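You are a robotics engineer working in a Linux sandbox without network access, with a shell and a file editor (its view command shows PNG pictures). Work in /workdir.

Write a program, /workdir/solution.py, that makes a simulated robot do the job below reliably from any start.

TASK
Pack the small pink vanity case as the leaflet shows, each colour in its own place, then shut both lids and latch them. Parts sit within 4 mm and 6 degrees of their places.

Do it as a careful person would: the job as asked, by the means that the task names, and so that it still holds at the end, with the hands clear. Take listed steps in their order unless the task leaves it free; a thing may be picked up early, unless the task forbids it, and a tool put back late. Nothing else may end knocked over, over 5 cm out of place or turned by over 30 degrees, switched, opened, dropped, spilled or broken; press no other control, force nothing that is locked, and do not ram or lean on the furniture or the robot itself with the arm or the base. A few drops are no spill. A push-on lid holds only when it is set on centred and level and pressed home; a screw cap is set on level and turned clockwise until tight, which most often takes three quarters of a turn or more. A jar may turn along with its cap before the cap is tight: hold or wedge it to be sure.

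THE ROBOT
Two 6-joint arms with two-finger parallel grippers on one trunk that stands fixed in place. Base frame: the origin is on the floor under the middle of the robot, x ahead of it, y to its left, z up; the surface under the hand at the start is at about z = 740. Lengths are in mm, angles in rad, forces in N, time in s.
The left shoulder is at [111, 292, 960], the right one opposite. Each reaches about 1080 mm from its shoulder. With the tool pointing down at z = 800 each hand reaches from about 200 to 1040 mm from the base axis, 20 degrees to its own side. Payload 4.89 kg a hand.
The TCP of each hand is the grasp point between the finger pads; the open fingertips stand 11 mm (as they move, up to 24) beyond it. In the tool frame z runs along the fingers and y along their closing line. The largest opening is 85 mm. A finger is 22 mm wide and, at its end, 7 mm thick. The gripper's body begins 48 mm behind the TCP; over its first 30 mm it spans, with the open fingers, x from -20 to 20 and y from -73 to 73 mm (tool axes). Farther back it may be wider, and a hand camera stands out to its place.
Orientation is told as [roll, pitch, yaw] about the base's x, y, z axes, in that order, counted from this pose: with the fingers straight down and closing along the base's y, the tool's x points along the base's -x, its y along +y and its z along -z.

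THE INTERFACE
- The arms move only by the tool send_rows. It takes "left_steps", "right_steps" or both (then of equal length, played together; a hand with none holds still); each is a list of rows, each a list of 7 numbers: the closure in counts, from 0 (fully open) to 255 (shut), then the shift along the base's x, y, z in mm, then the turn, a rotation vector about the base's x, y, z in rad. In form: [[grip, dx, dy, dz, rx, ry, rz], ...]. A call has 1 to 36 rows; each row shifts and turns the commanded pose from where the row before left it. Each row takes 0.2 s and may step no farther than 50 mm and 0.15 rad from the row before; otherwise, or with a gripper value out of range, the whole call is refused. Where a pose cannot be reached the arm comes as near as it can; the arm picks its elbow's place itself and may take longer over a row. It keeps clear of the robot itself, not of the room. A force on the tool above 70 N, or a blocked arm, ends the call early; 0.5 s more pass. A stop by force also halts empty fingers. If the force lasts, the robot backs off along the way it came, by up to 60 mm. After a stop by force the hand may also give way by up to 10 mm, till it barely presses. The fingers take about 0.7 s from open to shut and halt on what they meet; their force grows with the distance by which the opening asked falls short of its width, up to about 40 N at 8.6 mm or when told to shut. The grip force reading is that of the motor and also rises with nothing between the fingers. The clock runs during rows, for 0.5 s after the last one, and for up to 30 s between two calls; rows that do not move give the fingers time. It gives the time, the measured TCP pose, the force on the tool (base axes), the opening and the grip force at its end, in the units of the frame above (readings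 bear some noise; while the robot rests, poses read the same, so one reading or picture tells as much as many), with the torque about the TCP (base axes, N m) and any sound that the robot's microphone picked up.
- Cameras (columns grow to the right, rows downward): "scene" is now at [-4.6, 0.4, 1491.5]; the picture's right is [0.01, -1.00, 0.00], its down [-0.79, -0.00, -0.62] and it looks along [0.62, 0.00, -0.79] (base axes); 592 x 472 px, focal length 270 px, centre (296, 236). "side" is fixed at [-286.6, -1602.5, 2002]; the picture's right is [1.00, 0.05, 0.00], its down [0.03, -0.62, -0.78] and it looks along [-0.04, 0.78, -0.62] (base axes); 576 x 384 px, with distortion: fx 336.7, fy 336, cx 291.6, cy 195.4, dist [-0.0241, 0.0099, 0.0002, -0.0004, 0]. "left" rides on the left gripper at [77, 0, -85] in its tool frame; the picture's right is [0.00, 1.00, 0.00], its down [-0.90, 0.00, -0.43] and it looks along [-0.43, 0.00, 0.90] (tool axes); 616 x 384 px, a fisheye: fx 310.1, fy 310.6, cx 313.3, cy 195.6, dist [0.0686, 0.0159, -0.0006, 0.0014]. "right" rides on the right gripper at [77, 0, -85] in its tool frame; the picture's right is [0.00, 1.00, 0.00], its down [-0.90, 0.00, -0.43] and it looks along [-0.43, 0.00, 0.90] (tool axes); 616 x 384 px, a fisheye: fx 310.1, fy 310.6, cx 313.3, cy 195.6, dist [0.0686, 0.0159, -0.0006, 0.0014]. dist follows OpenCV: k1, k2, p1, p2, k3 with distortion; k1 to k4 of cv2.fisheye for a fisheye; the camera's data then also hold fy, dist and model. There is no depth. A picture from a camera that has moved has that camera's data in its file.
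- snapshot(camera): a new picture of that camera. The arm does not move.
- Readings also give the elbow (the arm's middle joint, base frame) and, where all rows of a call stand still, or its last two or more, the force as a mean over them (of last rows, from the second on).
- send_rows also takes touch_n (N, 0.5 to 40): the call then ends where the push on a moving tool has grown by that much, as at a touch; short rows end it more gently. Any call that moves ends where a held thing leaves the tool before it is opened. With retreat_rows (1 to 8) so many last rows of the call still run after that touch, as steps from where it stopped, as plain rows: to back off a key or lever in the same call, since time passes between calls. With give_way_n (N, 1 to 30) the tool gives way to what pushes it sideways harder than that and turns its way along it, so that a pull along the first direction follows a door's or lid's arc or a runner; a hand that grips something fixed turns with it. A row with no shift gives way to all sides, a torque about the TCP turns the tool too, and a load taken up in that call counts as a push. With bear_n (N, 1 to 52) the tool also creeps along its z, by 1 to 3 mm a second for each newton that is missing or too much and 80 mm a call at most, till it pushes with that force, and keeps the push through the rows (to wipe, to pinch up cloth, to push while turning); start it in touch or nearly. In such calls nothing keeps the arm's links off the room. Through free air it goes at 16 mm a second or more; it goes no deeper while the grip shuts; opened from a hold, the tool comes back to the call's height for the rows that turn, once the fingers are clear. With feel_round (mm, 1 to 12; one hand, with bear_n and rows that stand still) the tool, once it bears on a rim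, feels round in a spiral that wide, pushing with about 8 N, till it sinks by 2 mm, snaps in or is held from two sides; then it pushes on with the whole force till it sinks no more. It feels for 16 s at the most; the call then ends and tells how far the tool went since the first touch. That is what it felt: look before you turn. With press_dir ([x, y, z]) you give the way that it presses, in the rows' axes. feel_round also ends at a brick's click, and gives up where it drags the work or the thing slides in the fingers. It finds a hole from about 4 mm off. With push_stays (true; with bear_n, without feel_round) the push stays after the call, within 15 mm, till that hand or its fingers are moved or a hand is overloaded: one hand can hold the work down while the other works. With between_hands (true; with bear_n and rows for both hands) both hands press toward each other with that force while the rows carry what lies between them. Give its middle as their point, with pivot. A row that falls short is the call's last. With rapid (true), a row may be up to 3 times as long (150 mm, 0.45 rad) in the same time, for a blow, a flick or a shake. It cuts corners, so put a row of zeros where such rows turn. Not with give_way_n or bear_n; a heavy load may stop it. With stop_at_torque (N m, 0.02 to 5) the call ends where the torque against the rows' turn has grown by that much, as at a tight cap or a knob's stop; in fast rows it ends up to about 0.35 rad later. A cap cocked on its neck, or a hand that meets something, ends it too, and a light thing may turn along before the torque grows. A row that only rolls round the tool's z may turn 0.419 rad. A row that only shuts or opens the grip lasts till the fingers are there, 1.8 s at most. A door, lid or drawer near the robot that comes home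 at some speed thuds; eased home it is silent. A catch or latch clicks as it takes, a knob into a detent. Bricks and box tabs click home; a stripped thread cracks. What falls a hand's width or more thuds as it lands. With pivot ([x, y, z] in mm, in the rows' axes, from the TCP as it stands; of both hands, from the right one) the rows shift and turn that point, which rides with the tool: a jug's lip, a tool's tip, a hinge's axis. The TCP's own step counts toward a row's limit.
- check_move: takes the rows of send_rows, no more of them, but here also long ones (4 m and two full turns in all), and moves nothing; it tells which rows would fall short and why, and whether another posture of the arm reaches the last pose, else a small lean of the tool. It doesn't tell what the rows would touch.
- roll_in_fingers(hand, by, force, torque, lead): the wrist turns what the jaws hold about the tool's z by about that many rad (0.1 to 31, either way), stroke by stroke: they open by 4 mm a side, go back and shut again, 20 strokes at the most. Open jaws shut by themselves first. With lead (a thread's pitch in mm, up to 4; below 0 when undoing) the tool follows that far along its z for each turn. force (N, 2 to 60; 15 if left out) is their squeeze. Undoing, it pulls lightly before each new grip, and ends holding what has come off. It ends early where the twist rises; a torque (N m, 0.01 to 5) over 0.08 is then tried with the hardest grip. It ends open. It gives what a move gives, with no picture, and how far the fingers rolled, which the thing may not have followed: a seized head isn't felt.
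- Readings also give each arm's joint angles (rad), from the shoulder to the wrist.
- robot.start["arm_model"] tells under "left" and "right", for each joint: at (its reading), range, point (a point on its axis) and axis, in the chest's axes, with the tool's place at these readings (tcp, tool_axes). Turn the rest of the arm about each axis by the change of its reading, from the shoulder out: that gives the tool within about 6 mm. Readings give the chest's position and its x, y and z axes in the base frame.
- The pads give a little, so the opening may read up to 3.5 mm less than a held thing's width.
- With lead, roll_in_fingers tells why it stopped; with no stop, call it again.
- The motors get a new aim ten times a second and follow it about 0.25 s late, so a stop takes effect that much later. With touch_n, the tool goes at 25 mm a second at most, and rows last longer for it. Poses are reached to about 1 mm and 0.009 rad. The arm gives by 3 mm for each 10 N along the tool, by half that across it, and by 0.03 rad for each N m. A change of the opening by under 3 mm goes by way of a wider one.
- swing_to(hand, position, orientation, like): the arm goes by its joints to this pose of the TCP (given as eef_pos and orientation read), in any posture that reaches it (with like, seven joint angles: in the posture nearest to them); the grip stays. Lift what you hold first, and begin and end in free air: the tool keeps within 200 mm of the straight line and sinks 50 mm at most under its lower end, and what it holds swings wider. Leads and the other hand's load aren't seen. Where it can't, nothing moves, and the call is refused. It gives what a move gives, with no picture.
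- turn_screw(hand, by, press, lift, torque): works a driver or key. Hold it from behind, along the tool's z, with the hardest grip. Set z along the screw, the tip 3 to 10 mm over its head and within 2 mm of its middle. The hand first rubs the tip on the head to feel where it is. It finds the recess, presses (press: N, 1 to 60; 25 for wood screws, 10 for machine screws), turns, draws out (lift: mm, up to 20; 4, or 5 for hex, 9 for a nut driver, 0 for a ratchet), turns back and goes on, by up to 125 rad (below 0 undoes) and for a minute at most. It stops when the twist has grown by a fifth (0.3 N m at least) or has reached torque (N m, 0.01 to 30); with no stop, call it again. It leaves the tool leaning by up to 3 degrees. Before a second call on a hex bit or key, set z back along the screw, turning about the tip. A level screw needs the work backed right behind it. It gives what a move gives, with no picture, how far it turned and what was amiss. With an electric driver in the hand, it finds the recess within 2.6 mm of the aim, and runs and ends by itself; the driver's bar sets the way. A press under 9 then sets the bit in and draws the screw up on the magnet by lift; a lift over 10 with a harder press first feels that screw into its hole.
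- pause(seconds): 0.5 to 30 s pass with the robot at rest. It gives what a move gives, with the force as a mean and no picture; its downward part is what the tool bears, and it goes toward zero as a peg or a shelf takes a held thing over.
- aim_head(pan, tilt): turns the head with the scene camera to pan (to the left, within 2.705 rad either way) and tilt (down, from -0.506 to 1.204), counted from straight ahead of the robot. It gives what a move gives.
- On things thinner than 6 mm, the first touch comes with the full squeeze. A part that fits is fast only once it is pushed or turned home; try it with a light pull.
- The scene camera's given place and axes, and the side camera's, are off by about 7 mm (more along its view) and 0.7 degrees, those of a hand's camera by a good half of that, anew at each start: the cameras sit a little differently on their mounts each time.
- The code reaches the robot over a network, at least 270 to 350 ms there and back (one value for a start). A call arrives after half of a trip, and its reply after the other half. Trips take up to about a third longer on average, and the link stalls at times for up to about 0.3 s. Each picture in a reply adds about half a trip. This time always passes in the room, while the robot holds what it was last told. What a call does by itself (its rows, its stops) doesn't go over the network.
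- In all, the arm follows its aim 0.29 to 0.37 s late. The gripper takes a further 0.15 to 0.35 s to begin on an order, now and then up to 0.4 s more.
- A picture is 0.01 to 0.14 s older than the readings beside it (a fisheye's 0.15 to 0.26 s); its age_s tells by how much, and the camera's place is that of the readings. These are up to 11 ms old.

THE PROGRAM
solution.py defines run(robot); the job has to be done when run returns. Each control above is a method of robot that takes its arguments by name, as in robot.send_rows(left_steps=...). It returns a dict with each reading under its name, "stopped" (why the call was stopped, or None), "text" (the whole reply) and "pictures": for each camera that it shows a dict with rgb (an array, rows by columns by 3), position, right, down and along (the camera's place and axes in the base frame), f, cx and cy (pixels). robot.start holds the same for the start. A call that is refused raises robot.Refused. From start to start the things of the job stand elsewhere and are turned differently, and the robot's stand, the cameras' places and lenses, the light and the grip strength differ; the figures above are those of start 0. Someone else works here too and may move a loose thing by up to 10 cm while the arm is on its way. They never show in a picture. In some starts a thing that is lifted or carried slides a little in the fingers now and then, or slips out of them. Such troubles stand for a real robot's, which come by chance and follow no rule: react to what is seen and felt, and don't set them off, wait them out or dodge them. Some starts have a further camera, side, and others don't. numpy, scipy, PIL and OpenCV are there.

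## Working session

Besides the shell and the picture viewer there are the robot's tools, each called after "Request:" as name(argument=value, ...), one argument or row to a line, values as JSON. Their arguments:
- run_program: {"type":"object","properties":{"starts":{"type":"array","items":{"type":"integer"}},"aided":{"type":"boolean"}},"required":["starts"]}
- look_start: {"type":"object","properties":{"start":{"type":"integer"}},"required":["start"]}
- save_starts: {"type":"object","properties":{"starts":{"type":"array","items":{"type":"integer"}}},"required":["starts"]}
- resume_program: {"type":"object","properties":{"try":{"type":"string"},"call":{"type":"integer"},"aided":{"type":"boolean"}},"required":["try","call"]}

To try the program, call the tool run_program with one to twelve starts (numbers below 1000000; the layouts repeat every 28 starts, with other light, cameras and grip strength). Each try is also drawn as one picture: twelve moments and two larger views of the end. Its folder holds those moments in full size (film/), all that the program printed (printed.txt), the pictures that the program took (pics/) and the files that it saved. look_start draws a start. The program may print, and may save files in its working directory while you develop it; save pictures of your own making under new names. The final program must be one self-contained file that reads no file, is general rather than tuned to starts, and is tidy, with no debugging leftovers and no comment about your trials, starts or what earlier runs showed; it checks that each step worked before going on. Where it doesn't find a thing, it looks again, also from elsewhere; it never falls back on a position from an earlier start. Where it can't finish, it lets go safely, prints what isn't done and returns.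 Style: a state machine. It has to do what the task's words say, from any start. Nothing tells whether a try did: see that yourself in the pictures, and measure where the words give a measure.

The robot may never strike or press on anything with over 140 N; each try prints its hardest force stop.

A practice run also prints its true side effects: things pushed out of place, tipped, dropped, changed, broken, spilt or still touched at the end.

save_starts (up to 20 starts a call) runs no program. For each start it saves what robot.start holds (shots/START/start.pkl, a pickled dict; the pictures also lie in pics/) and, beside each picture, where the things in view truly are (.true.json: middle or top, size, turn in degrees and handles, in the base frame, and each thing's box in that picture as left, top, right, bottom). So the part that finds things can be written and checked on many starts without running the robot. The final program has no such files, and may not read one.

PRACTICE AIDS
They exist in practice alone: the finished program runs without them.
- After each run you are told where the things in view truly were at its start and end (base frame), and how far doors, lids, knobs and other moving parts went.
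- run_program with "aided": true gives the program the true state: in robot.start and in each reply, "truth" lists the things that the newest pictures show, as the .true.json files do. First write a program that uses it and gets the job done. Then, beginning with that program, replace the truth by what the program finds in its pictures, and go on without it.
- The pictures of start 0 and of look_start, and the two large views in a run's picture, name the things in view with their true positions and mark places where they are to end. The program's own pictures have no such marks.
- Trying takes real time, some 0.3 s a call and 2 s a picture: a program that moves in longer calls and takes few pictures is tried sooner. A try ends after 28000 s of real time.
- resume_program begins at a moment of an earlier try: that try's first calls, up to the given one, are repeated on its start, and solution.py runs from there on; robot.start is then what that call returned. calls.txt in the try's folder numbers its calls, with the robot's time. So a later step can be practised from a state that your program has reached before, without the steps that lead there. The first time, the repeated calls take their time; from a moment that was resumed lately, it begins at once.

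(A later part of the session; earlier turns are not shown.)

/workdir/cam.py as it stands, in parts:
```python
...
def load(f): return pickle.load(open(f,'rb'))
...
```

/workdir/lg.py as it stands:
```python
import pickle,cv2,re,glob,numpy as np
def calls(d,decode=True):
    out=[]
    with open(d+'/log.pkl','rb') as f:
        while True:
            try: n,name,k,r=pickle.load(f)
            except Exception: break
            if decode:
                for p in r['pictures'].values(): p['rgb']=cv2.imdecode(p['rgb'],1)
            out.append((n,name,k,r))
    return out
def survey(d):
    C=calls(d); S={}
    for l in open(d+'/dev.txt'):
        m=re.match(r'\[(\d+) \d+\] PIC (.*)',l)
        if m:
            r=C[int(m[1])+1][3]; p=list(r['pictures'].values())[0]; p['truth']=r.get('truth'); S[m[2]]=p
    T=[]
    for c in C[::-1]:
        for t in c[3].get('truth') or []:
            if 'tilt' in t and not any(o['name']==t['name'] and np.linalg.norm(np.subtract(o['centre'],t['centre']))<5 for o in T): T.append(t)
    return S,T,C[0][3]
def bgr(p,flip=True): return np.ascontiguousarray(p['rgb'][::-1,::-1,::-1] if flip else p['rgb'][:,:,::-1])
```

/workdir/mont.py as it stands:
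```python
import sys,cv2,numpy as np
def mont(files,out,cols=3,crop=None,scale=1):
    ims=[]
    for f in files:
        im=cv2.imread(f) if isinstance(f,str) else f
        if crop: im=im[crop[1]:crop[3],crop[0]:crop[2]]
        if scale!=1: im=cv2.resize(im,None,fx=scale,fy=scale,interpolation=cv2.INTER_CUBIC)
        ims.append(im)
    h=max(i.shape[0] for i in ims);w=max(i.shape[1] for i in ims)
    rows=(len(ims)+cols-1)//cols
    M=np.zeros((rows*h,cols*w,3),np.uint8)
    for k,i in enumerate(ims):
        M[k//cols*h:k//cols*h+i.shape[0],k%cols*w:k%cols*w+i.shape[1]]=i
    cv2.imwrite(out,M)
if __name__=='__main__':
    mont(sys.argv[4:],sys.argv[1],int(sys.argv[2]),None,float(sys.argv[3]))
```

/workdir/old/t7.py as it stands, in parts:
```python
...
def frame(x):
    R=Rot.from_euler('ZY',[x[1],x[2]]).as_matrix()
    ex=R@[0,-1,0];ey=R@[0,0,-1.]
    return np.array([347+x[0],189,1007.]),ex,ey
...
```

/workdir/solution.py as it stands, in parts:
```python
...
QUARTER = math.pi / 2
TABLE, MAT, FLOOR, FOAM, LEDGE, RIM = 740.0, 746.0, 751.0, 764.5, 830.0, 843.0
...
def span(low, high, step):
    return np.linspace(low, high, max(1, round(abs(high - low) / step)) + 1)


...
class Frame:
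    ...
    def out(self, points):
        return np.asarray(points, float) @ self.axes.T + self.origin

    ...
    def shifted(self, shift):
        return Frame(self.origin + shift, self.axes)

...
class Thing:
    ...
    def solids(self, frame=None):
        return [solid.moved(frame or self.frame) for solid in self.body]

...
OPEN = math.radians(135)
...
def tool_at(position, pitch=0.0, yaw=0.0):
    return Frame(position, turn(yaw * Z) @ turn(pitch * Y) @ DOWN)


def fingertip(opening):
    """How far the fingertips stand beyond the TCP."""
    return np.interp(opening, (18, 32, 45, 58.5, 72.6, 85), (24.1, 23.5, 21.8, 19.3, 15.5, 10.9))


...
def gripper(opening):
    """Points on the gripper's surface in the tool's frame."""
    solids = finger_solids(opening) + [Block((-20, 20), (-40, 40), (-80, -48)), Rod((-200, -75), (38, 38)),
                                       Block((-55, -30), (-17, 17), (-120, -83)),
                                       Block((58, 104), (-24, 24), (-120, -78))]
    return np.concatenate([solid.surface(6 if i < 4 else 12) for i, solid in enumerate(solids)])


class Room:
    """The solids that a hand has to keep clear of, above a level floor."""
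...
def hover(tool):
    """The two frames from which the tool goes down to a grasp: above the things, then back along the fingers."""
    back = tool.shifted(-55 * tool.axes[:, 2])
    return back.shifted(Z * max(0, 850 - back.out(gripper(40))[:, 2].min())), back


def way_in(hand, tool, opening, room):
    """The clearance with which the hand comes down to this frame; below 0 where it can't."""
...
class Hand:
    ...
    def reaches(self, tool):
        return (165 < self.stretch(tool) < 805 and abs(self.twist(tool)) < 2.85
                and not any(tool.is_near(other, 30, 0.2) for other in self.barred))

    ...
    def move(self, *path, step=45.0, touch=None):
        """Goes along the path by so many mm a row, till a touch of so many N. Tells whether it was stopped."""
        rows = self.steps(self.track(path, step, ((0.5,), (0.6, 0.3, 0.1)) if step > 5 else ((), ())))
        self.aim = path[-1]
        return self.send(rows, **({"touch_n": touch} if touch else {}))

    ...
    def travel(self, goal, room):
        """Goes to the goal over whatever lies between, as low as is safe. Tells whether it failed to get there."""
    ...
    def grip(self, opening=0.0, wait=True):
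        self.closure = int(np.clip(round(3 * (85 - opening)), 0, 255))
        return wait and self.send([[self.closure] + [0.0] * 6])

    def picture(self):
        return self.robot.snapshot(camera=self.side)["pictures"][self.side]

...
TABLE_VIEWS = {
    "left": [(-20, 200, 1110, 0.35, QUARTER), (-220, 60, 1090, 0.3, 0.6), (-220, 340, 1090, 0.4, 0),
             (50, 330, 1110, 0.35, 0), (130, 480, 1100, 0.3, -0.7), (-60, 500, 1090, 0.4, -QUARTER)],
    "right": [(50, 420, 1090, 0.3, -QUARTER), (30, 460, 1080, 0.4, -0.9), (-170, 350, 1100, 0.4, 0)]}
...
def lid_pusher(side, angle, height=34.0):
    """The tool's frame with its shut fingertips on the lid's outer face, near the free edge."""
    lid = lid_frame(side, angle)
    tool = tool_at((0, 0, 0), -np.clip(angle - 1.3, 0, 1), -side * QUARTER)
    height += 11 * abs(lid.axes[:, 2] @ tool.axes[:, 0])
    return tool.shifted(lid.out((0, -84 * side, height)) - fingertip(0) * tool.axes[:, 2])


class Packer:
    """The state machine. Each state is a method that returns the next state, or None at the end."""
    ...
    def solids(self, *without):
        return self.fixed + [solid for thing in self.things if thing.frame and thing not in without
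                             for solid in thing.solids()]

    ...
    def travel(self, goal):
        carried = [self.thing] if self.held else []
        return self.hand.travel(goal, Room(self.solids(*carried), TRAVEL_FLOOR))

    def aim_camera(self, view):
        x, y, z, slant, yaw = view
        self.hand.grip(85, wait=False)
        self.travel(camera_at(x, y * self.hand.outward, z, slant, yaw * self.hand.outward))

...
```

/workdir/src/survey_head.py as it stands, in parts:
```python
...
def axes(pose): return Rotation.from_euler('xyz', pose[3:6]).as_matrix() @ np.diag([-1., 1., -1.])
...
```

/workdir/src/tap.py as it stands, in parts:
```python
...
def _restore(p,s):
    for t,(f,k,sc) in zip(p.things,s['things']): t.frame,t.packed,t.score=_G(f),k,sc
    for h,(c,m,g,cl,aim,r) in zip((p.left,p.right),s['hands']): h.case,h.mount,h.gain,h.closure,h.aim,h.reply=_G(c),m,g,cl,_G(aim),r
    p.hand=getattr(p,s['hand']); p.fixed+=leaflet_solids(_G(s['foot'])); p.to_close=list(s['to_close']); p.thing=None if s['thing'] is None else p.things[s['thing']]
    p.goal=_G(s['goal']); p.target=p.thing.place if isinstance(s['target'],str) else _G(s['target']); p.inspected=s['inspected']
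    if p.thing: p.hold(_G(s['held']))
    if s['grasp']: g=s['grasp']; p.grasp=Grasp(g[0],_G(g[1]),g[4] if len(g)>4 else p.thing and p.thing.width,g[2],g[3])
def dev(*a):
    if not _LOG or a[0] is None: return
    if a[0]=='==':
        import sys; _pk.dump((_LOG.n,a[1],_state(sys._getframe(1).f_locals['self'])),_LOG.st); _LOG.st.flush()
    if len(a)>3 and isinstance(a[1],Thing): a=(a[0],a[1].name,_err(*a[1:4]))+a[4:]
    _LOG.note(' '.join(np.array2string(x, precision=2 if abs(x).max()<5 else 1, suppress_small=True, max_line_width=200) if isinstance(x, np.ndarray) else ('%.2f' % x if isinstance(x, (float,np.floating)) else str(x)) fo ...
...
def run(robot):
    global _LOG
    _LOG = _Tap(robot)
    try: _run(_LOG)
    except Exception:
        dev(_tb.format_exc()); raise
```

```bash
cd /workdir && export OMP_NUM_THREADS=1 && python sm.py 019 > v/s019.txt; awk '/^# .*start(50|59|60|61) /{p=1} /^# .*start(5[1-8]) /{p=0} p' v/s019.txt; ls runs | tail -14; tail -40 runs/019*start50/dev.txt
```

```text
# 019_start50 L22 [575 1271] Not done: back latch, front latch
   25  cpu 23.0
   42  found back divider at [ 111.2 -321.8 781.6] ERR [-1.8 0.2 5.6] tilt 2.2/2 dyaw -0.4 0.67
   52  held front divider at [-39.4 -1.3 888.9] ERR [0.6 0.7 0.9] tilt 4.2/3 dyaw -0.5 [-0.21 0. 4.83] 70.63 2.70
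   52  == carry front divider
   89  hover purple lip colour at [ 40. 390.1 779.9] ERR [ 2. 0.1 -2.1] tilt 0.2/0 dyaw 0.0 0.29 [ 0.33 0.1 -3.47]
   89  == search purple lip colour
   101  found purple lip colour at [ 39.7 390.1 783.4] ERR [1.7 0.1 1.4] tilt 0.2/0 dyaw 0.0 0.44
   126 lift STOP stopped in row 8 (left hand): the held thing left the tool; the commanded pose is now the measu
   127  == recover pink lip colour
   127  DROPPED pink lip colour [-130.4 240.8 915.9]
   128  == search pink lip colour
   140  found pink lip colour at [-128.5 241.1 782.7] ERR [1.5 0.1 0.7] tilt 0.1/0 dyaw 0.0 0.42
   255 lift STOP stopped in row 8 (left hand): the held thing left the tool; the commanded pose is now the measu
   256  == recover cream skin tint
   256  DROPPED cream skin tint [-127.9 312.7 918.3]
   257  == search cream skin tint
   269  found cream skin tint at [-130. 312.4 782.3] ERR [ 2. -0.6 0.3] tilt 0.0/0 dyaw 0.0 0.50
   276 carry STOP stopped in row 9 (left hand): the held thing left the tool; the commanded pose is now the measu
   276 carry heard: thud
   276  == recover cream skin tint
   276  DROPPED cream skin tint [-102.2 156.3 1040.7]
   277  == search cream skin tint
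   289  found cream skin tint at [-113.2 247.1 762.8] ERR [ 1.8 0.1 -1.2] tilt 89.8/90 dyaw 0.0 0.52
   319 enter heard: thud
   319  == recover cream skin tint
   319  DROPPED cream skin tint [-28.5 374.7 800.7]
   320 recover STOP stopped in row 3 (left hand): the held thing left the tool; the commanded pose is now the measu
   320  == search cream skin tint
   332  found cream skin tint at [-40.4 375.3 764.2] ERR [2.6 0.3 1.2] tilt 91.3/90 dyaw 0.0 0.48
   342  held cream skin tint at [-76.8 41.1 894.8] ERR [ 1.2 -0.9 -1.2] tilt 0.2/4 dyaw 0.0 [0.1 0. 7.6] -0.22 23.30
   342  == carry cream skin tint
   346  held cream skin tint at [-80.4 38.7 902.8] ERR [-0.4 -0.3 -0.2] tilt 4.7/4 dyaw 0.0 [ 0.51 -0. -1.33] -81.18 23.30
   346  == carry cream skin tint
   440  == inspect lilac box
   446  AMISS green box at [ 57.6 45.7 842.2] ERR [ 0.6 -0.3 0.2] tilt 1.1/0 dyaw 0.2 0.73
   446  AMISS lilac box at [-57.1 45.8 842. ] ERR [-0.1 -0.2 0. ] tilt 0.7/0 dyaw 0.2 0.78
   446  sits white box at [-58.6 -38.7 842.3] ERR [-0.6 0.3 0.3] tilt 0.0/0 dyaw 0.4 0.85 [-0.86 3.94 0. ] 3
   446  AMISS white box at [-58.6 -38.7 842.6] ERR [-0.6 0.3 0.6] tilt 2.3/0 dyaw 0.2 0.85
   503  == make_room lemon box
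   503  shove lemon box 50 [-0.09 1. 0. ] -0.70 3.93 56.77
   508  == search lemon box
   520  found lemon box at [-22. 277.3 756.5] ERR [2. 0.3 0.5] tilt 0.6/0 dyaw -0.2 0.63
   565  latch [ 74.4 14.2 914.6] False
   569  latch [ 75.2 14.8 914.4] False
   573  latch [ 74.8 14. 914.7] False
   574  == give_up lemon box
   boxes tr[-0.1,-0.3] wh[-0.6,0.6]/[-0.0,1.0] gr[-2.2,0.8]/[-3.0,0.0] li[-0.8,1.5]/[-0.0,1.0] le[-0.8,1.1]/[-1.0,2.0]
# 019_start59 L3 [481 1054] The case is packed, shut and latched.
   25  ends purple lip colour 0.28 0.31
   25  cpu 21.3
   42  found back divider at [ 115.9 -321.8 777.3] ERR [2.9 0.2 1.3] tilt 1.2/2 dyaw -0.2 0.72
   42  found tray at [ -38.4 -402.5 765.7] ERR [ 2.6 0.5 -0.3] tilt 0.4/0 dyaw -0.3 0.91
   52  held front divider at [-39.9 0.2 886.7] ERR [ 1.1 1.2 -4.3] tilt 5.0/2 dyaw 0.3 [ 0.1 -0. 7.4] -90.08 2.70
   52  == carry front divider
   64  seat [0. 0. 0.] [ 1.1 -0.1 66.2]
   67  seat [0. 0. 0.] [-0.3 -0.2 65.7]
   68  == carry front divider
   72  held front divider at [-40.9 0.1 900.2] ERR [0.1 0.1 0.2] tilt 6.9/7 dyaw 0.9 [ 0.86 -0. -4.37] 108.92 2.70
   72  == carry front divider
   83  seat [0. 0. 0.] [ 0.6 -1.2 56.2]
   89  seat [0. 0. 0.] [-0.3 -0.7 54. ]
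   96  seat [0. 0. 0.] [ 0.2 -0.4 55.5]
   103  seat [0.8 0. 0. ] [ 0.4 -0.7 54.4]
   104  == carry front divider
   114  seat [-0.8 -0. -0. ] [ 0.6 -0.5 54.1]
   140  seat [0. 0. 0.] [ 1.2 0.6 53.6]
   209 carry STOP stopped in row 11 (left hand): the held thing left the tool; the commanded pose is now the meas
   209 carry heard: thud
   209  == recover red lip colour
   209  DROPPED red lip colour [ 10.5 166.3 1040.5]
   210  == search red lip colour
   222  found red lip colour at [-17.3 216.7 783.1] ERR [-0.3 -0.3 1.1] tilt 0.2/0 dyaw 0.0 0.53
   352  seat [0. 0. 0.] [-0.8 -0.1 11.4]
   353  == carry tray
   361  seat [0. 0. 0.] [-1. 1.1 12.3]
   362  == carry tray
   465 shut_lid heard: thud
   boxes tr[-0.5,-1.4] gr[1.1,-0.5]/[1.0,-1.0] le[-0.2,-0.8]/[-1.0,-0.0] wh[-0.4,-1.2]/[-0.0,-1.0] li[0.0,-0.5]/[-0.0,-1.0]
# 019_start60 L4 [478 1032] The case is packed, shut and latched.
   25  cpu 24.2
   42  found back divider at [ 116.7 -321.9 776.6] ERR [3.7 0.1 0.6] tilt 1.5/2 dyaw -0.1 0.66
   42  found front divider at [ 154. -321.5 775.7] ERR [ 3. 0.5 -0.3] tilt 2.8/2 dyaw 0.3 0.73
   42  found tray at [ -49.1 -288.6 766.1] ERR [2.9 0.4 0.1] tilt 0.3/0 dyaw -0.1 0.91
   72  held back divider at [ 38.3 -1.7 894. ] ERR [ 0.3 -0.7 -0. ] tilt 4.0/0 dyaw 0.2 [1.57 0. 0.04] -62.35 2.60
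   72  == carry back divider
   80  seat [0. 0. 0.] [ 0.2 -0.5 48.5]
   83  seat [0. 0. 0.] [ 0.4 -0.5 57.5]
   84  == carry back divider
   93  seat [0. 0. 0.] [ 0.6 0.2 46. ]
   97  seat [0.8 0. 0. ] [-0.2 -0. 47.2]
   101  seat [-0.8 -0. -0. ] [ 0.1 -0.6 57.2]
   106  seat [0. 0. 0.] [ 0.4 -0.7 41. ]
   107  == carry back divider
   125  hover purple lip colour at [-100.7 249.3 780.6] ERR [-0.7 -0.7 -1.4] tilt 0.1/0 dyaw 0.0 0.26 [ 0.24 -0.45 -1.93]
   125  == search purple lip colour
   137  found purple lip colour at [-100.9 249.8 782.5] ERR [-0.9 -0.2 0.5] tilt 0.1/0 dyaw 0.0 0.43
   250  hover yellow nail lacquer at [163.1 163.4 788.4] ERR [-0.9 0.4 6.4] tilt 0.1/0 dyaw 0.0 0.80 [-0.4 1.2 7.5]
   250  == search yellow nail lacquer
   262  found yellow nail lacquer at [162.2 164.3 784.3] ERR [-1.8 1.3 2.3] tilt 0.1/0 dyaw 0.0 0.53
   291  held cream skin tint at [-81.5 39.4 895.3] ERR [-0.5 0.4 0.3] tilt 0.3/0 dyaw 0.0 [-0.4 -0. 7. ] 0.12 22.90
   291  == carry cream skin tint
   317  seat [0. 0. 0.] [ 0.9 0.6 12.3]
   347  seat [0. 0. 0.] [0.31 0.35 4.78]
   360 carry STOP stopped in row 10 (left hand): the held thing left the tool; the commanded pose is now the meas
   360 carry heard: thud
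   360  == recover white box
   360  DROPPED white box [ 21.5 117.7 960.1]
   361  == search white box
   373  found white box at [ 99.3 265.3 756. ] ERR [-0.7 0.3 0. ] tilt 0.5/0 dyaw 0.1 0.84
   462 shut_lid heard: thud
   469 shut_lid heard: thud
   boxes tr[-0.4,-1.3] gr[0.4,-0.2]/[0.0,-1.0] le[-2.4,-1.7]/[-3.0,-1.0] wh[-1.1,-0.1]/[-1.0,-0.0] li[0.2,-1.0]/[1.0,-2.0]
# 019_start61 L5 [376 845] The case is packed, shut and latched.
   25  ends orange lip colour 0.79 0.63
   boxes tr[0.0,-0.1] gr[-0.4,-1.6]/[-1.0,-2.0] wh[-0.3,-0.9]/[-0.0,-1.0] le[-2.0,-1.0]/[-2.0,-0.0] li[-0.5,-0.6]/[-0.0,-1.0]
018_start48
018_start49
019_start50
019_start51
019_start52
019_start53
019_start54
019_start55
019_start56
019_start57
019_start58
019_start59
019_start60
019_start61
[523 1118] hover lemon box at [-22.3 277.7 753.9] ERR [ 1.7  0.7 -2.1] tilt 1.0/0 dyaw -0.3 0.72 [-0.31  0.33 -2.56]
[523 1118] others []
[524 1124] == lift lemon box
[525 1127] grip 50.80 [0.43 0.01 0.12]
[526 1129] == carry lemon box
[528 1133] == measure lemon box
[530 1133] fits [0.71 0.71 0.71] -0.18
[530 1133] nominal lemon box at [ 56.9 -43.7 874.2] ERR [ 0.9 -1.7  0.2] tilt 0.2/1 dyaw -0.2
[530 1133] held lemon box at [ 56.5 -43.7 873.6] ERR [ 0.5 -1.7 -0.4] tilt 0.2/1 dyaw -0.2 [0.48 0.   0.6 ] -0.08 50.80
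[530 1133] == enter lemon box
[531 1137] == seat lemon box
[533 1142] STOP stopped in row 13 (left hand): the force on the tool changed by as much as was asked; the commanded pose now l
[533 1142] seat [0. 0. 0.] [ 0.68 -0.77 -0.12]
[533 1142] == release lemon box
[537 1149] == check lemon box
[539 1151] sits lemon box at [ 56.3 -41.6 842.3] ERR [-0.7 -0.6  0.3] tilt 0.0/0 dyaw 0.0 0.79 [-1.45  1.02 -0.  ] 1
[539 1151] == choose lemon box
[539 1151] == inspect lemon box
[545 1163] sits green box at [ 55.5  43.3 842.3] ERR [0.5 0.3 0.3] tilt 0.0/0 dyaw -0.0 0.70 [-2.23  0.75 -0.  ] 3
[545 1163] sits lemon box at [ 56.9 -41.5 842.3] ERR [-0.1 -0.5  0.3] tilt 0.0/0 dyaw -0.0 0.79 [-0.84  1.07  0.  ] 3
[545 1163] sits lilac box at [-58.6  44.1 842.3] ERR [-0.6  0.1  0.3] tilt 0.0/0 dyaw -0.2 0.82 [-0.85  1.52 -0.  ] 3
[545 1163] sits white box at [-58.3 -42.  842.3] ERR [-0.3  0.   0.3] tilt 0.0/0 dyaw 0.4 0.83 [-0.62  0.63  0.  ] 3
[545 1163] == choose lemon box
[545 1163] == shut_lid lemon box
[550 1187] STOP stopped in row 12 (left hand): the force on the tool changed by as much as was asked; the commanded pose now l
[550 1187] lid [ -0.1  14.8 901.7]
[551 1189] == shut_lid lemon box
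[557 1212] STOP stopped in row 13 (right hand): the force on the tool changed by as much as was asked; the commanded pose now 
[557 1212] lid [  0.2 -14.1 901.9]
[558 1214] == latch lemon box
[561 1226] heard: click
[561 1226] latch [ 74.4  12.8 912.8] True
[562 1228] == latch lemon box
[565 1240] latch [ 74.4  14.2 914.6] False
[566 1242] == latch lemon box
[569 1254] latch [ 75.2  14.8 914.4] False
[570 1256] == latch lemon box
[573 1267] latch [ 74.8  14.  914.7] False
[574 1269] == give_up lemon box
[575 1271] == clear_away lemon box
```

```bash
cd /workdir && cat rd.py; python rd.py runs/019_start50 right 558-574; python rd.py runs/019_start61 right 362-376; grep -h "latch \[" runs/01[789]*/dev.txt | awk '{print $6,$7,$8}' | sort | uniq -c; ls runs/019_start50
```

```text
import sys,numpy as np
from lg import *
C=calls(sys.argv[1],False); side=sys.argv[2]
for rng in sys.argv[3:]:
    a,b=map(int,rng.split('-'))
    for n,name,k,r in C[a:b+1]:
        if name=='send_rows': print(n,'t=%.1f'%r['t'],len(k.get(side+'_steps',[])),'rows',np.round(r[side+'_eef_pos']).astype(int),'op',r[side+'_opening'],'ff',r[side+'_finger_force'],'F',r[side+'_ft_force'],'M',r[side+'_moment'],(r['stopped'] or '')[:60].replace('stopped in ',''),[l for l in r['text'].split('\n') if l.startswith('heard')])
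        else: print(n,name,k.get('camera',''),r.get('t'))
    print()
558 t=1214.4 5 rows [583  42 999] op 0.0 ff 31.4 F [0.1, 0.3, 0.0] M [0.02, -0.04, 0.02]  []
559 t=1216.5 6 rows [658 -24 955] op 0.0 ff 31.1 F [0.3, 0.2, 0.5] M [-0.03, 0.01, 0.01]  []
560 t=1222.1 23 rows [658  67 920] op 0.0 ff 29.4 F [-1.2, -6.3, -0.3] M [-0.15, -0.03, 0.02]  []
561 t=1226.1 15 rows [658  68 913] op 0.0 ff 28.9 F [-2.1, -5.5, 7.2] M [-0.08, 0.04, 0.02]  ['heard: click']
562 t=1228.0 5 rows [660  68 991] op 0.0 ff 31.3 F [-0.6, 0.0, -0.3] M [0.02, -0.04, -0.04]  []
563 t=1230.2 6 rows [658 -26 954] op 0.0 ff 30.8 F [-0.6, -0.4, 0.5] M [-0.01, 0.02, 0.0]  []
564 t=1235.9 23 rows [658  69 920] op 0.0 ff 31.5 F [-0.2, -0.6, -0.5] M [-0.01, 0.02, -0.02]  []
565 t=1239.9 15 rows [658  69 915] op 0.0 ff 28.6 F [-2.2, 0.7, 14.4] M [0.13, 0.05, 0.03]  []
566 t=1242.0 5 rows [659  68 993] op 0.0 ff 31.3 F [0.1, -0.6, 0.2] M [0.02, 0.0, 0.0]  []
567 t=1244.3 6 rows [658 -26 953] op 0.0 ff 31.5 F [-0.1, 0.2, 0.2] M [0.02, -0.01, 0.02]  []
568 t=1249.8 23 rows [658  69 922] op 0.0 ff 31.5 F [0.4, -1.2, 0.2] M [-0.01, 0.02, 0.0]  []
569 t=1253.8 15 rows [659  70 914] op 0.0 ff 29.0 F [0.3, 0.8, 12.4] M [0.17, -0.01, 0.02]  []
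570 t=1255.8 5 rows [658  68 991] op 0.0 ff 31.5 F [0.1, -0.1, -0.4] M [-0.01, -0.01, -0.01]  []
571 t=1257.9 6 rows [657 -23 954] op 0.0 ff 31.5 F [0.6, 0.4, 0.7] M [0.02, 0.03, 0.0]  []
572 t=1263.5 23 rows [658  69 921] op 0.0 ff 31.6 F [0.3, 0.8, 0.2] M [0.01, -0.02, 0.0]  []
573 t=1267.4 15 rows [658  69 915] op 0.0 ff 29.0 F [-2.2, 0.1, 13.8] M [0.15, 0.06, 0.03]  []
574 t=1269.4 5 rows [658  68 992] op 0.0 ff 31.4 F [0.0, 0.4, -0.6] M [-0.03, -0.01, 0.01]  []

362 t=796.4 0 rows [ 423 -441 1064] op 85.3 ff 0.1 F [0.4, 0.3, 0.5] M [0.0, 0.03, 0.03]  []
363 t=798.9 8 rows [ 532 -407  886] op 0.0 ff 21.7 F [-0.3, 0.0, -0.3] M [-0.01, 0.04, 0.0]  []
364 t=807.1 36 rows [ 533 -175  930] op 0.0 ff 17.8 F [-0.7, -0.8, 0.6] M [0.0, -0.03, 0.02]  []
365 t=808.4 2 rows [ 532 -173  928] op 0.0 ff 17.5 F [0.4, 0.1, 0.8] M [0.03, 0.0, 0.0]  []
366 t=812.7 17 rows [ 533 -160  906] op 0.0 ff 20.0 F [0.5, 0.2, -0.4] M [0.02, 0.01, -0.02]  []
367 t=816.1 15 rows [ 533 -160  902] op 0.0 ff 18.5 F [0.1, 1.1, 0.8] M [0.01, 0.03, 0.01] row 13 (right hand): the force on the tool change []
368 t=818.0 5 rows [ 533 -159 1000] op 0.0 ff 22.1 F [-0.4, -0.2, 1.0] M [-0.01, 0.03, -0.01]  []
369 t=820.2 6 rows [ 607 -226  954] op 0.0 ff 21.2 F [-0.3, -0.6, -0.2] M [0.0, 0.03, -0.02]  []
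370 t=825.7 23 rows [ 608 -134  921] op 0.0 ff 18.0 F [0.4, -3.9, 0.1] M [-0.13, 0.0, -0.01]  []
371 t=829.4 15 rows [ 608 -132  915] op 0.0 ff 17.7 F [0.7, -0.2, 0.4] M [0.0, -0.02, -0.01] row 14 (right hand): the force on the tool change ['heard: click']
372 t=831.3 5 rows [ 607 -132 1000] op 0.0 ff 22.0 F [-0.6, 0.0, -0.5] M [-0.01, 0.01, -0.02]  []
373 t=833.8 8 rows [ 457 -226  953] op 0.0 ff 22.2 F [-0.5, -0.2, -0.4] M [0.0, 0.02, 0.01]  []
374 t=839.4 23 rows [ 457 -133  921] op 0.0 ff 17.8 F [-1.5, -4.8, -0.3] M [-0.16, 0.01, 0.02]  []
375 t=842.7 15 rows [ 458 -132  915] op 0.0 ff 17.9 F [0.4, -0.2, 1.2] M [0.0, -0.04, -0.01] row 13 (right hand): the force on the tool change ['heard: click']
376 t=844.6 5 rows [ 457 -132 1000] op 0.0 ff 21.5 F [1.0, -1.2, 0.1] M [-0.01, -0.03, 0.04]  []

      1 12.8 912.8] True
      1 13. 912.9] True
      1 13.6 914.8] True
      2 13.9 915. ]
      1 14. 914.5] True
      1 14. 914.7] False
      1 14. 914.8] True
      1 14.1 914.7] True
      1 14.2 914.6] False
      2 14.2 914.8] True
      1 14.3 914.8] True
      2 14.5 914.8] True
      1 14.6 914.7] True
      1 14.8 914.4] False
      1 14.9 914.8] True
      1 15. 914.9] True
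      1 15.2 914.8] True
      2 912.8] True 
      1 912.9] True 
      1 914.7] True 
      8 914.8] True 
      3 914.9] True 
      1 915. ] True
calls.txt
dev.txt
film
film.png
log.pkl
pics
printed.txt
solution.py
states.pkl
```

```bash
cd /workdir && cat probe_tail.py | head -40; cat st.py; cat ed.py; cat lay.py t9.py; grep -h DROPPED runs/01[6-9]*/dev.txt | wc -l
```

```text
def run(robot):
    h = Hand(robot, "left")
    Hand(robot, "right").move(tool_at((520, -560, 1100)))
    h.move(tool_at((480, 450, 950)))
    rng = np.random.default_rng(1)
    f = open("probe.txt", "w")
    n = 0
    while n < 130:
        p = (rng.uniform(270, 520), rng.uniform(250, 600), rng.uniform(765, 900))
        tool = tool_at(p, rng.choice([0, 0, 0.5, -0.5, 0.9, -0.9]), rng.uniform(-2, 2))
        s = np.linalg.norm(h.wrist(tool)[1][2] - (60, 420, 960))
        if s > 260 or abs(h.twist(tool)) > 2.8:
            continue
        n += 1
        fr = h.track([tool], 120)
        rows = [[0, *map(float, np.r_[b.origin - a.origin, Rotation.from_matrix(b.axes @ a.axes.T).as_rotvec()])] for a, b in zip(fr, fr[1:])]
        try:
            t = robot.check_move(left_steps=rows[:36])["text"]
        except robot.Refused as e:
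            t = "REFUSED " + str(e)
        f.write("%d | %s %s tw %.1f rows %d | %s\n" % (s, np.round(p), np.round(tool.axes[:, 2], 2), h.twist(tool), len(rows), t.replace("\n", " / ")))
        f.flush()
    print(robot.start["arm_model"]["left"])
"""loads states of a try into the present source"""
import glob,sys,pickle,time,numpy as np
from lg import *
from mont import mont
np.set_printoptions(precision=2,suppress=True,linewidth=200)
for f in sorted(glob.glob('/workdir/src/[a-r]_*.py'))+['/workdir/src/tap.py']: exec(compile(open(f).read(),f,'exec'))
class Note:
    truth=None; n=0; lines=[]; verbose=False
    def note(s,t):
        s.lines.append(t)
        if s.verbose: print('    ',t)
_LOG=NOTE=Note(); ERR=_err
class Stop(Exception): pass
class Try:
    def __init__(s,d):
        s.C=calls(d,False); s.S=[]
        with open(d+'/states.pkl','rb') as f:
            while True:
                try: s.S.append(pickle.load(f))
                except Exception: break
    def pic(s,n):
        p=list(s.C[n][3]['pictures'].values())[0]; return dict(p,rgb=cv2.imdecode(p['rgb'],1))
    def packer(s,state):
        class R:
            class Refused(Exception): pass
            start=s.C[0][3]
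        p=Packer(R()); _restore(p,state); return p
    def view(s,p,n,lenient=True):
        """ColourView of picture call n"""
        h=getattr(p,s.C[n][2]['camera']); keep=h.reply
        h.reply=next(c[3] for c in s.C[n::-1] if h.side+'_opening' in c[3])
        v=ColourView(s.pic(n),h.mount,h.case,h.gain,h.fingers(),lenient); h.reply=keep
        NOTE.truth=(s.C[n][3].get('truth') or [])+((s.C[n-1][3].get('truth') or []) if s.C[n-1][3]['pictures'] else [])
        return v
def draw(v,pairs,scale=1):
    im=cv2.resize(v.rgb[:,:,::-1].astype(np.uint8),None,fx=scale,fy=scale,interpolation=cv2.INTER_CUBIC)
    for t,f in pairs:
        if f is None: continue
        for u in v.project(f.out(t.outline(v,f)[0])):
            if abs(u).max()<2000: cv2.circle(im,tuple(int(round(c)) for c in (u+.5)*scale-.5),0 if scale<2 else 1,(255,0,0),-1)
    return np.ascontiguousarray(im[::-1,::-1])
H='src/e_hand.py'; P='src/d_plan.py'; J='src/f_job.py'; T='src/c_things.py'; A='src/a_base.py'; B='src/b_calib.py'
def sub(p,a,b,n=1):
    s=open(p).read(); assert s.count(a)==n,(p,a,s.count(a))
    open(p,'w').write(s.replace(a,b))
def between(p,a,b,new):
    s=open(p).read(); i=s.index(a); j=s.index(b,i) if b else len(s); open(p,'w').write(s[:i]+new+s[j:])
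from ld import *
import json,ld
class Rb: pass
def layout(s):
    st=pickle.load(open(f'shots/{s}/start.pkl','rb')); T={}
    for f in glob.glob(f'shots/{s}/pics/*.true.json'):
        for t in json.load(open(f))['things']: T[tuple(t['centre'])]=t
    T=list(T.values()); d=min((t['centre'] for t in T if 'divider' in t['name']),key=lambda c:c[0]); C=np.array([d[0]-113,d[1]+322,0])
    VERB[0]=False; sv=View(st['pictures']['scene']); leaf=find_leaflet(sv,Frame(C)) or Frame.level(220,0,TABLE)
    r=Rb(); r.start=st; H={k:Hand(r,k) for k in('left','right')}
    for h in H.values(): h.case=Frame(C)
    P=packing_list()
    for t in P:
        key=TN.get(t.name) or [w for w in('lip','nail','tint','tray','divider') if w in t.name][0]
        c=[x for x in T if key in x['name']]
        if not c: continue
        x=c[0]; T.remove(x); p=x['centre']-C
        t.frame=lying(*p,np.radians(x['yaw'])) if x['tilt']>45 else Frame.level(*p,np.radians(x['yaw']-(90 if t.kind=='box' else 0)))
    return H,P,[*SHELL,PADDING,*OPEN_LIDS]+leaflet_solids(leaf),C,leaf
from lay import *
rng=np.random.default_rng(int(sys.argv[1]))
for s in map(int,sys.argv[2:]):
    H,P,F,C,leaf=layout(s); out=[]; t0=time.time()
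    for t in P:
        if t.frame.axes[2,2]<.5:
            o=Room([q for u in P if u is not t and u.frame.axes[2,2]>.5 for q in u.solids()],0)
            for k in range(50):
                t.frame=lying(*t.frame.origin,rng.uniform(0,6.3))
                if o.clearance(t.frame.out(t.surface))>8: break
    while True:
        w=[t for t in P if not t.packed]
        if not w: break
        due=[t for t in w if t.step==w[0].step]; h=H['right' if w[0].kind in('divider','tray') else 'left']
        sol=lambda t:F+[q for o in P if o is not t for q in o.solids()]
        res=[]
        for t in due:
            log=[]; ld.dev=lambda *a: log.append(a); t1=time.time()
            g=plan_pick(h,t,sol(t))
            if time.time()-t1>3: out.append('    slow %s %.1f'%(t.name,time.time()-t1))
            if g: res.append((g.cost,t,log[-1]))
        if res: _,t,a=min(res,key=lambda r:r[0])
        else:
            t=due[0]; log=[]; t1=time.time(); sh=plan_shove(h,t,sol(t)); a=('NONE',0,9,str(log),time.time()-t1)
        if a[2]>1 or a[4]>16: out.append('    %s %s %s: '%(t.name,t.frame.origin,'lying %s'%t.frame.axes[:2,2] if t.frame.axes[2,2]<.5 else int(np.degrees(t.frame.yaw)))+' '.join('%.1f'%x if isinstance(x,float) else str(x) for x in a[2:]).replace('np.float64',''))
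        t.frame=t.place; t.packed=True
    print(s,C[:2],'%.1fs'%(time.time()-t0),end='; ' if not out else '\n'); 
    if out: print('\n'.join(out))
14
```

```bash
cd /workdir && cat pv.py; ls runs/019_start52/pics | head -3; grep -n "DROPPED" -A6 runs/019_start52/dev.txt | cut -c1-170 | tail -30; grep -n "==" runs/018_start45/dev.txt | tail -22 | tr '\n' ';'
```

```text
import sys
from lg import *
from mont import mont
C=calls(sys.argv[1],False); ims=[]
for n in map(int,sys.argv[4:]):
    p=list(C[n][3]['pictures'].values())[0]; p['rgb']=cv2.imdecode(p['rgb'],1); im=bgr(p); cv2.putText(im,str(n),(5,20),0,.6,(0,0,255),2); ims.append(im)
mont(ims,'v/a.png',int(sys.argv[2]),scale=float(sys.argv[3]))
000_left.json
000_left.png
000_right.json
226:[215 475] DROPPED brown skin tint [  -9.3   88.2 1039.7]
227-[216 477] == search brown skin tint
228-[228 498] found lemon box at [-42.7 241.6 755.6] ERR [-0.7 -0.4 -0.4] tilt 0.3/0 dyaw 0.1 0.83
229-[228 498] ends brown skin tint 0.57 0.21
230-[228 498] found brown skin tint at [ 57.2 141.9 763.8] ERR [-1.8  0.9 -0.2] tilt 90.4/90 dyaw 0.0 0.57
231-[228 498] == choose brown skin tint
232-[228 498] plan cream skin tint 0 6.28 0.32 6.20 44 [ 0.  0. 15.]
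392:[449 990] == choose lilac box;395:[449 990] == make_room lemon box;399:[454 1009] == search lemon box;401:[466 1030] == choose lemon box;404:[466 1030] == approach lemon box;407:[470 1041] == lift lemon box;410:[472 1045] == carry lemon box;412:[473 1049] == carry lemon box;413:[475 1051] == measure lemon box;417:[477 1051] == seat lemon box;420:[481 1061] == carry lemon box;421:[483 1062] == measure lemon box;425:[485 1062] == seat lemon box;428:[489 1072] == release lemon box;429:[492 1078] == check lemon box;431:[494 1080] == inspect lemon box;438:[500 1093] == choose lemon box;439:[500 1093] == search green box;449:[528 1156] == choose green box;450:[528 1156] == search green box;460:[556 1222] == give_up green box;462:[557 1227] == clear_away green box;
```

```bash
cd /workdir && grep -n "lilac" runs/018_start45/dev.txt | cut -c1-150 | head -20; python pv.py runs/019_start52 2 1.0 218 220 226 228
```

```text
8:[25 49] found lilac box at [ 24.7 241.7 755.7] ERR [ 0.7 -0.3 -0.3] tilt 0.1/0 dyaw -0.1 0.73
79:[100 233] others [('red li', 0.0, 0.0), ('purple', 0.95, 1.0), ('orange', 0.0, 0.0), ('teal n', 0.0, 0.0), ('yellow', 0.91, 0.87), ('blue n', 0.89,
99:[119 272] others [('purple', 0.0, 0.0), ('orange', 0.0, 0.0), ('teal n', 0.0, 0.0), ('yellow', 0.9, 1.0), ('blue n', 0.0, 0.0), ('cream ', 1.09, 1.
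118:[138 311] others [('orange', 0.94, 1.0), ('teal n', 0.96, 1.0), ('yellow', 0.88, 1.0), ('blue n', 0.92, 1.0), ('cream ', 1.17, 0.85), ('brown ', 0
185:[234 532] others [('teal n', 0.0, 0.0), ('yellow', 0.0, 0.0), ('blue n', 0.0, 0.0), ('cream ', 1.0, 1.0), ('brown ', 0.0, 0.0), ('green ', 0.91, 1
201:[251 571] others [('teal n', 0.0, 0.0), ('yellow', 0.0, 0.0), ('blue n', 0.0, 0.0), ('cream ', 0.95, 0.75), ('brown ', 0.0, 0.0), ('green ', 0.57,
221:[269 611] others [('teal n', 0.0, 0.0), ('blue n', 0.7, 0.69), ('cream ', 1.16, 1.0), ('brown ', 0.0, 0.0), ('green ', 0.0, 0.0), ('lemon ', 0.0, 
240:[288 649] others [('teal n', 0.0, 0.0), ('cream ', 0.0, 0.0), ('brown ', 0.9, 0.62), ('green ', 0.0, 0.0), ('lemon ', 1.05, 1.0), ('lilac ', 0.69,
258:[307 686] others [('cream ', 0.0, 0.0), ('brown ', 0.0, 0.0), ('green ', 0.0, 0.0), ('lemon ', 0.98, 0.64), ('lilac ', 0.0, 0.0), ('white ', 0.57,
277:[326 723] others [('brown ', 0.0, 0.0), ('green ', 0.83, 1.0), ('lemon ', 0.0, 0.0), ('lilac ', 0.0, 0.0), ('white ', 0.0, 0.0)]
295:[345 761] others [('green ', 0.85, 0.97), ('lemon ', 1.04, 1.0), ('lilac ', 0.74, 0.79), ('white ', 0.83, 1.0)]
343:[386 857] plan lilac box 0 3.33 3.64 7.73 62 [24.7 24.7 14. ]
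347:[389 862] others [('green ', 0.69, 0.6), ('lemon ', 0.0, 0.0), ('lilac ', 0.85, 1.0)]
364:[405 896] plan lilac box 0 3.33 3.64 7.73 62 [24.7 24.7 14. ]
367:[408 902] others [('lemon ', 0.0, 0.0), ('lilac ', 0.68, 0.97)]
383:[424 935] plan lilac box 0 3.33 3.64 7.73 62 [24.7 24.7 14. ]
384:[424 935] == approach lilac box
385:[427 941] hover lilac box at [ 24.4 240.9 753.6] ERR [ 0.4 -1.1 -2.4] tilt 0.9/0 dyaw 0.1 0.59 [-0.27 -0.78 -2.07]
387:[428 947] == lift lilac box
389:[431 953] == search lilac box
```

View /workdir/v/a.png

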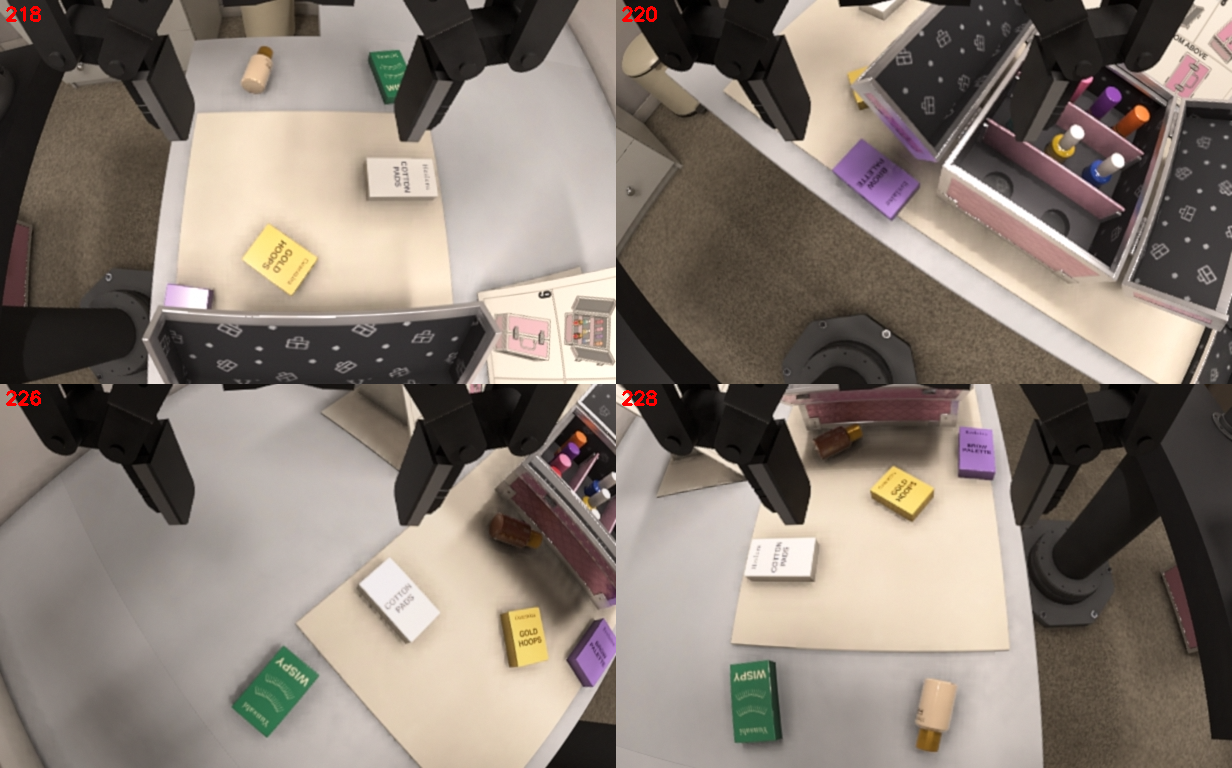

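```bash
cd /workdir && cp -r src old/src_v3 && cat > rs.py <<'E'
"""python rs.py <dir> <call> <tail.py>: solution.py that starts from the state logged at that call; tail defines go(p)"""
import sys,pickle,glob
S=[]
with open(sys.argv[1]+'/states.pkl','rb') as f:
    while True:
        try: S.append(pickle.load(f))
        except Exception: break
n=int(sys.argv[2]); s=[x for x in S if x[0]==n][0]; print('state',s[0],s[1])
src=''.join(open(f).read() for f in sorted(glob.glob('src/[a-r]_*.py'))+['src/tap.py'])
tail=open(sys.argv[3]).read() if len(sys.argv)>3 else 'def go(p):\n    p.find_case=getattr(p,%r); p.run()\n'%s[1]
src+='\n'+tail+'''
def _run(robot):
    s=_pk.loads(%r)
    robot.start=dict(s['hands'][0][5],**s['hands'][1][5])
    p=Packer(robot); _restore(p,s); go(p)
'''%pickle.dumps(s[2])
open('solution.py','w').write(src)
E
cat > tl1.py <<'E'
def go(p):
    h=p.left; p.hand=h
    t=next(t for t in p.things if t.name=='lemon box')
    def F(tag): dev(tag,h.tool.origin,h.reply['left_ft_force'])
    # friction drag of the lemon box
    tool=tool_at(t.frame.origin+(0,12,10),0.75,QUARTER)
    tool=tool.shifted(-fingertip(0)*tool.axes[:,2]); tool=tool.shifted(Z*(766-tool.out(gripper(0))[:,2].min()))
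    dev('tool',tool.origin,tool.axes[:,2],h.reaches(tool),way_in(h,tool,0,Room(p.solids(t),TABLE)))
    above,back=hover(tool); h.grip(wait=False); p.travel(above); h.move(back,tool.shifted(6*Z),step=10)
    h.move(tool.shifted(-5*Z),step=1.5,touch=4); F('touch')
    h.move(h.aim.shifted(-1.5*Z),step=1.5); F('press')
    for i in range(3):
        h.move(h.aim.shifted(20*Y),step=5); F('drag')
    h.move(h.aim.shifted(60*Z)); h.picture()
    # lid up and back
    side=1; start=lid_pusher(side,OPEN,46)
    p.travel(start.shifted((0,45,10)))
    h.move(start,*(lid_pusher(side,a) for a in span(OPEN-0.15,1.25,0.1)),step=8); F('lid')
    h.move(h.aim.shifted(30*Y+50*Z)); p.aim_camera(TABLE_VIEWS['left'][1]); h.picture(); p.robot.pause(seconds=10); h.picture()
E
python rs.py runs/019_start52 228 tl1.py
```

```text
state 228 choose
```

Request:
resume_program(
  try="019_start52",
  call=228,
  aided=true,
)

```text
start 52: the program ran to its end; ended at 547 s after 16 calls; force stops 0; side effects: none; picture: runs/020_start52/film.png
truly, at the start (base frame, mm): case divider middle [746.0, -367.0, 776.0], turned -90.0 degrees; case divider middle [784.0, -367.0, 776.0], turned -90.0 degrees; matte lip colour middle [452.0, 294.0, 776.0], turned 40.0 degrees; matte lip colour middle [446.0, 204.0, 776.0], turned 124.0 degrees; matte lip colour middle [444.0, 11.0, 776.0], turned 175.0 degrees; matte lip colour middle [512.0, 484.0, 776.0], turned 20.0 degrees; nail lacquer middle [836.0, 218.0, 776.0], turned 177.0 degrees; nail lacquer middle [646.0, 446.0, 776.0], turned -84.0 degrees; nail lacquer middle [730.0, 162.0, 782.0], turned 75.0 degrees; skin tint middle [553.0, 475.0, 758.0], turned -13.0 degrees; skin tint middle [801.0, 365.0, 782.0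], turned -140.0 degrees; small lift-out tray middle [582.0, -454.0, 766.0], turned -92.0 degrees; wispy lash box middle [756.0, 471.0, 750.0], turned 11.0 degrees; cotton pad box middle [743.0, 296.0, 756.0], turned -90.0 degrees; brow palette middle [483.0, 117.0, 756.0], turned 176.0 degrees; hoop earring box middle [600.0, 195.0, 756.0], turned -124.0 degrees
truly, at the end (base frame, mm): case divider middle [673.0, -44.0, 781.0], turned 90.0 degrees; case divider middle [593.0, -45.0, 781.0], turned 90.0 degrees; matte lip colour middle [713.0, 18.0, 787.0], turned 131.0 degrees; matte lip colour middle [714.0, -25.0, 787.0], turned 139.0 degrees; matte lip colour middle [714.0, -65.0, 787.0], turned -148.0 degrees; matte lip colour middle [714.0, -109.0, 787.0], turned -100.0 degrees; nail lacquer middle [632.0, 12.0, 787.0], turned -93.0 degrees; nail lacquer middle [633.0, -45.0, 787.0], turned -99.0 degrees; nail lacquer middle [633.0, -100.0, 787.0], turned 89.0 degrees; skin tint middle [553.0, 475.0, 758.0], turned -13.0 degrees; skin tint middle [700.0, 181.0, 782.0], turned -130.0 degrees; small lift-out tray middle [582.0, -454.0, 766.0], turned -92.0 degrees; wispy lash box middle [756.0, 471.0, 750.0], turned 11.0 degrees; cotton pad box middle [743.0, 296.0, 756.0], turned -90.0 degrees; brow palette middle [483.0, 117.0, 756.0], turned 176.0 degrees; hoop earring box middle [605.0, 195.0, 756.0], turned -118.0 degrees
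truly, parts that move: vanity case front latch turns from 0 (shut) to 120 (open) degrees: 120 at the start, 120 to 120 on the way, 120 at the end; vanity case plain lid turns from 0 (shut) to 135 (open) degrees: 135 at the start, 135 to 135 on the way, 135 at the end
```

```bash
cd /workdir && cat runs/020_start52/dev.txt; cat runs/020_start52/printed.txt; python - <<'E'
from lg import *
C=calls('runs/020_start52',False); print([c[0] for c in C if c[1]=='snapshot'])
E
tail -5 runs/020_start52/calls.txt; python pv.py runs/020_start52 2 0.8 $(python -c "
from lg import *
print(*[c[0] for c in calls('runs/020_start52',False) if c[1]=='snapshot'])")
```

```text
[0 493] tool [-42.7 270.  791.1] [-0.   -0.68 -0.73] True 12.00
[3 506] STOP stopped in row 8 (left hand): the force on the tool changed by as much as was asked; the commanded pose now li
[3 506] touch [-49.5 260.3 790.9] [0.2, -0.6, -0.1]
[4 507] press [-49.5 260.4 790.8] [-1.4, 0.1, 6.2]
[5 509] drag [-48.8 279.5 790.7] [0.3, -3.7, 5.9]
[6 511] drag [-48.8 299.7 789.4] [-0.3, 0.9, 0.5]
[7 513] drag [-48.6 320.1 789.4] [0.6, -0.4, -0.1]
[11 529] lid [  0.1 113.5 960.7] [0.2, 1.5, 0.9]
[9, 14, 16]
240 530.4 s send_rows
241 535.3 s send_rows
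242 535.6 s snapshot
243 546.6 s pause
244 547.0 s snapshot
```

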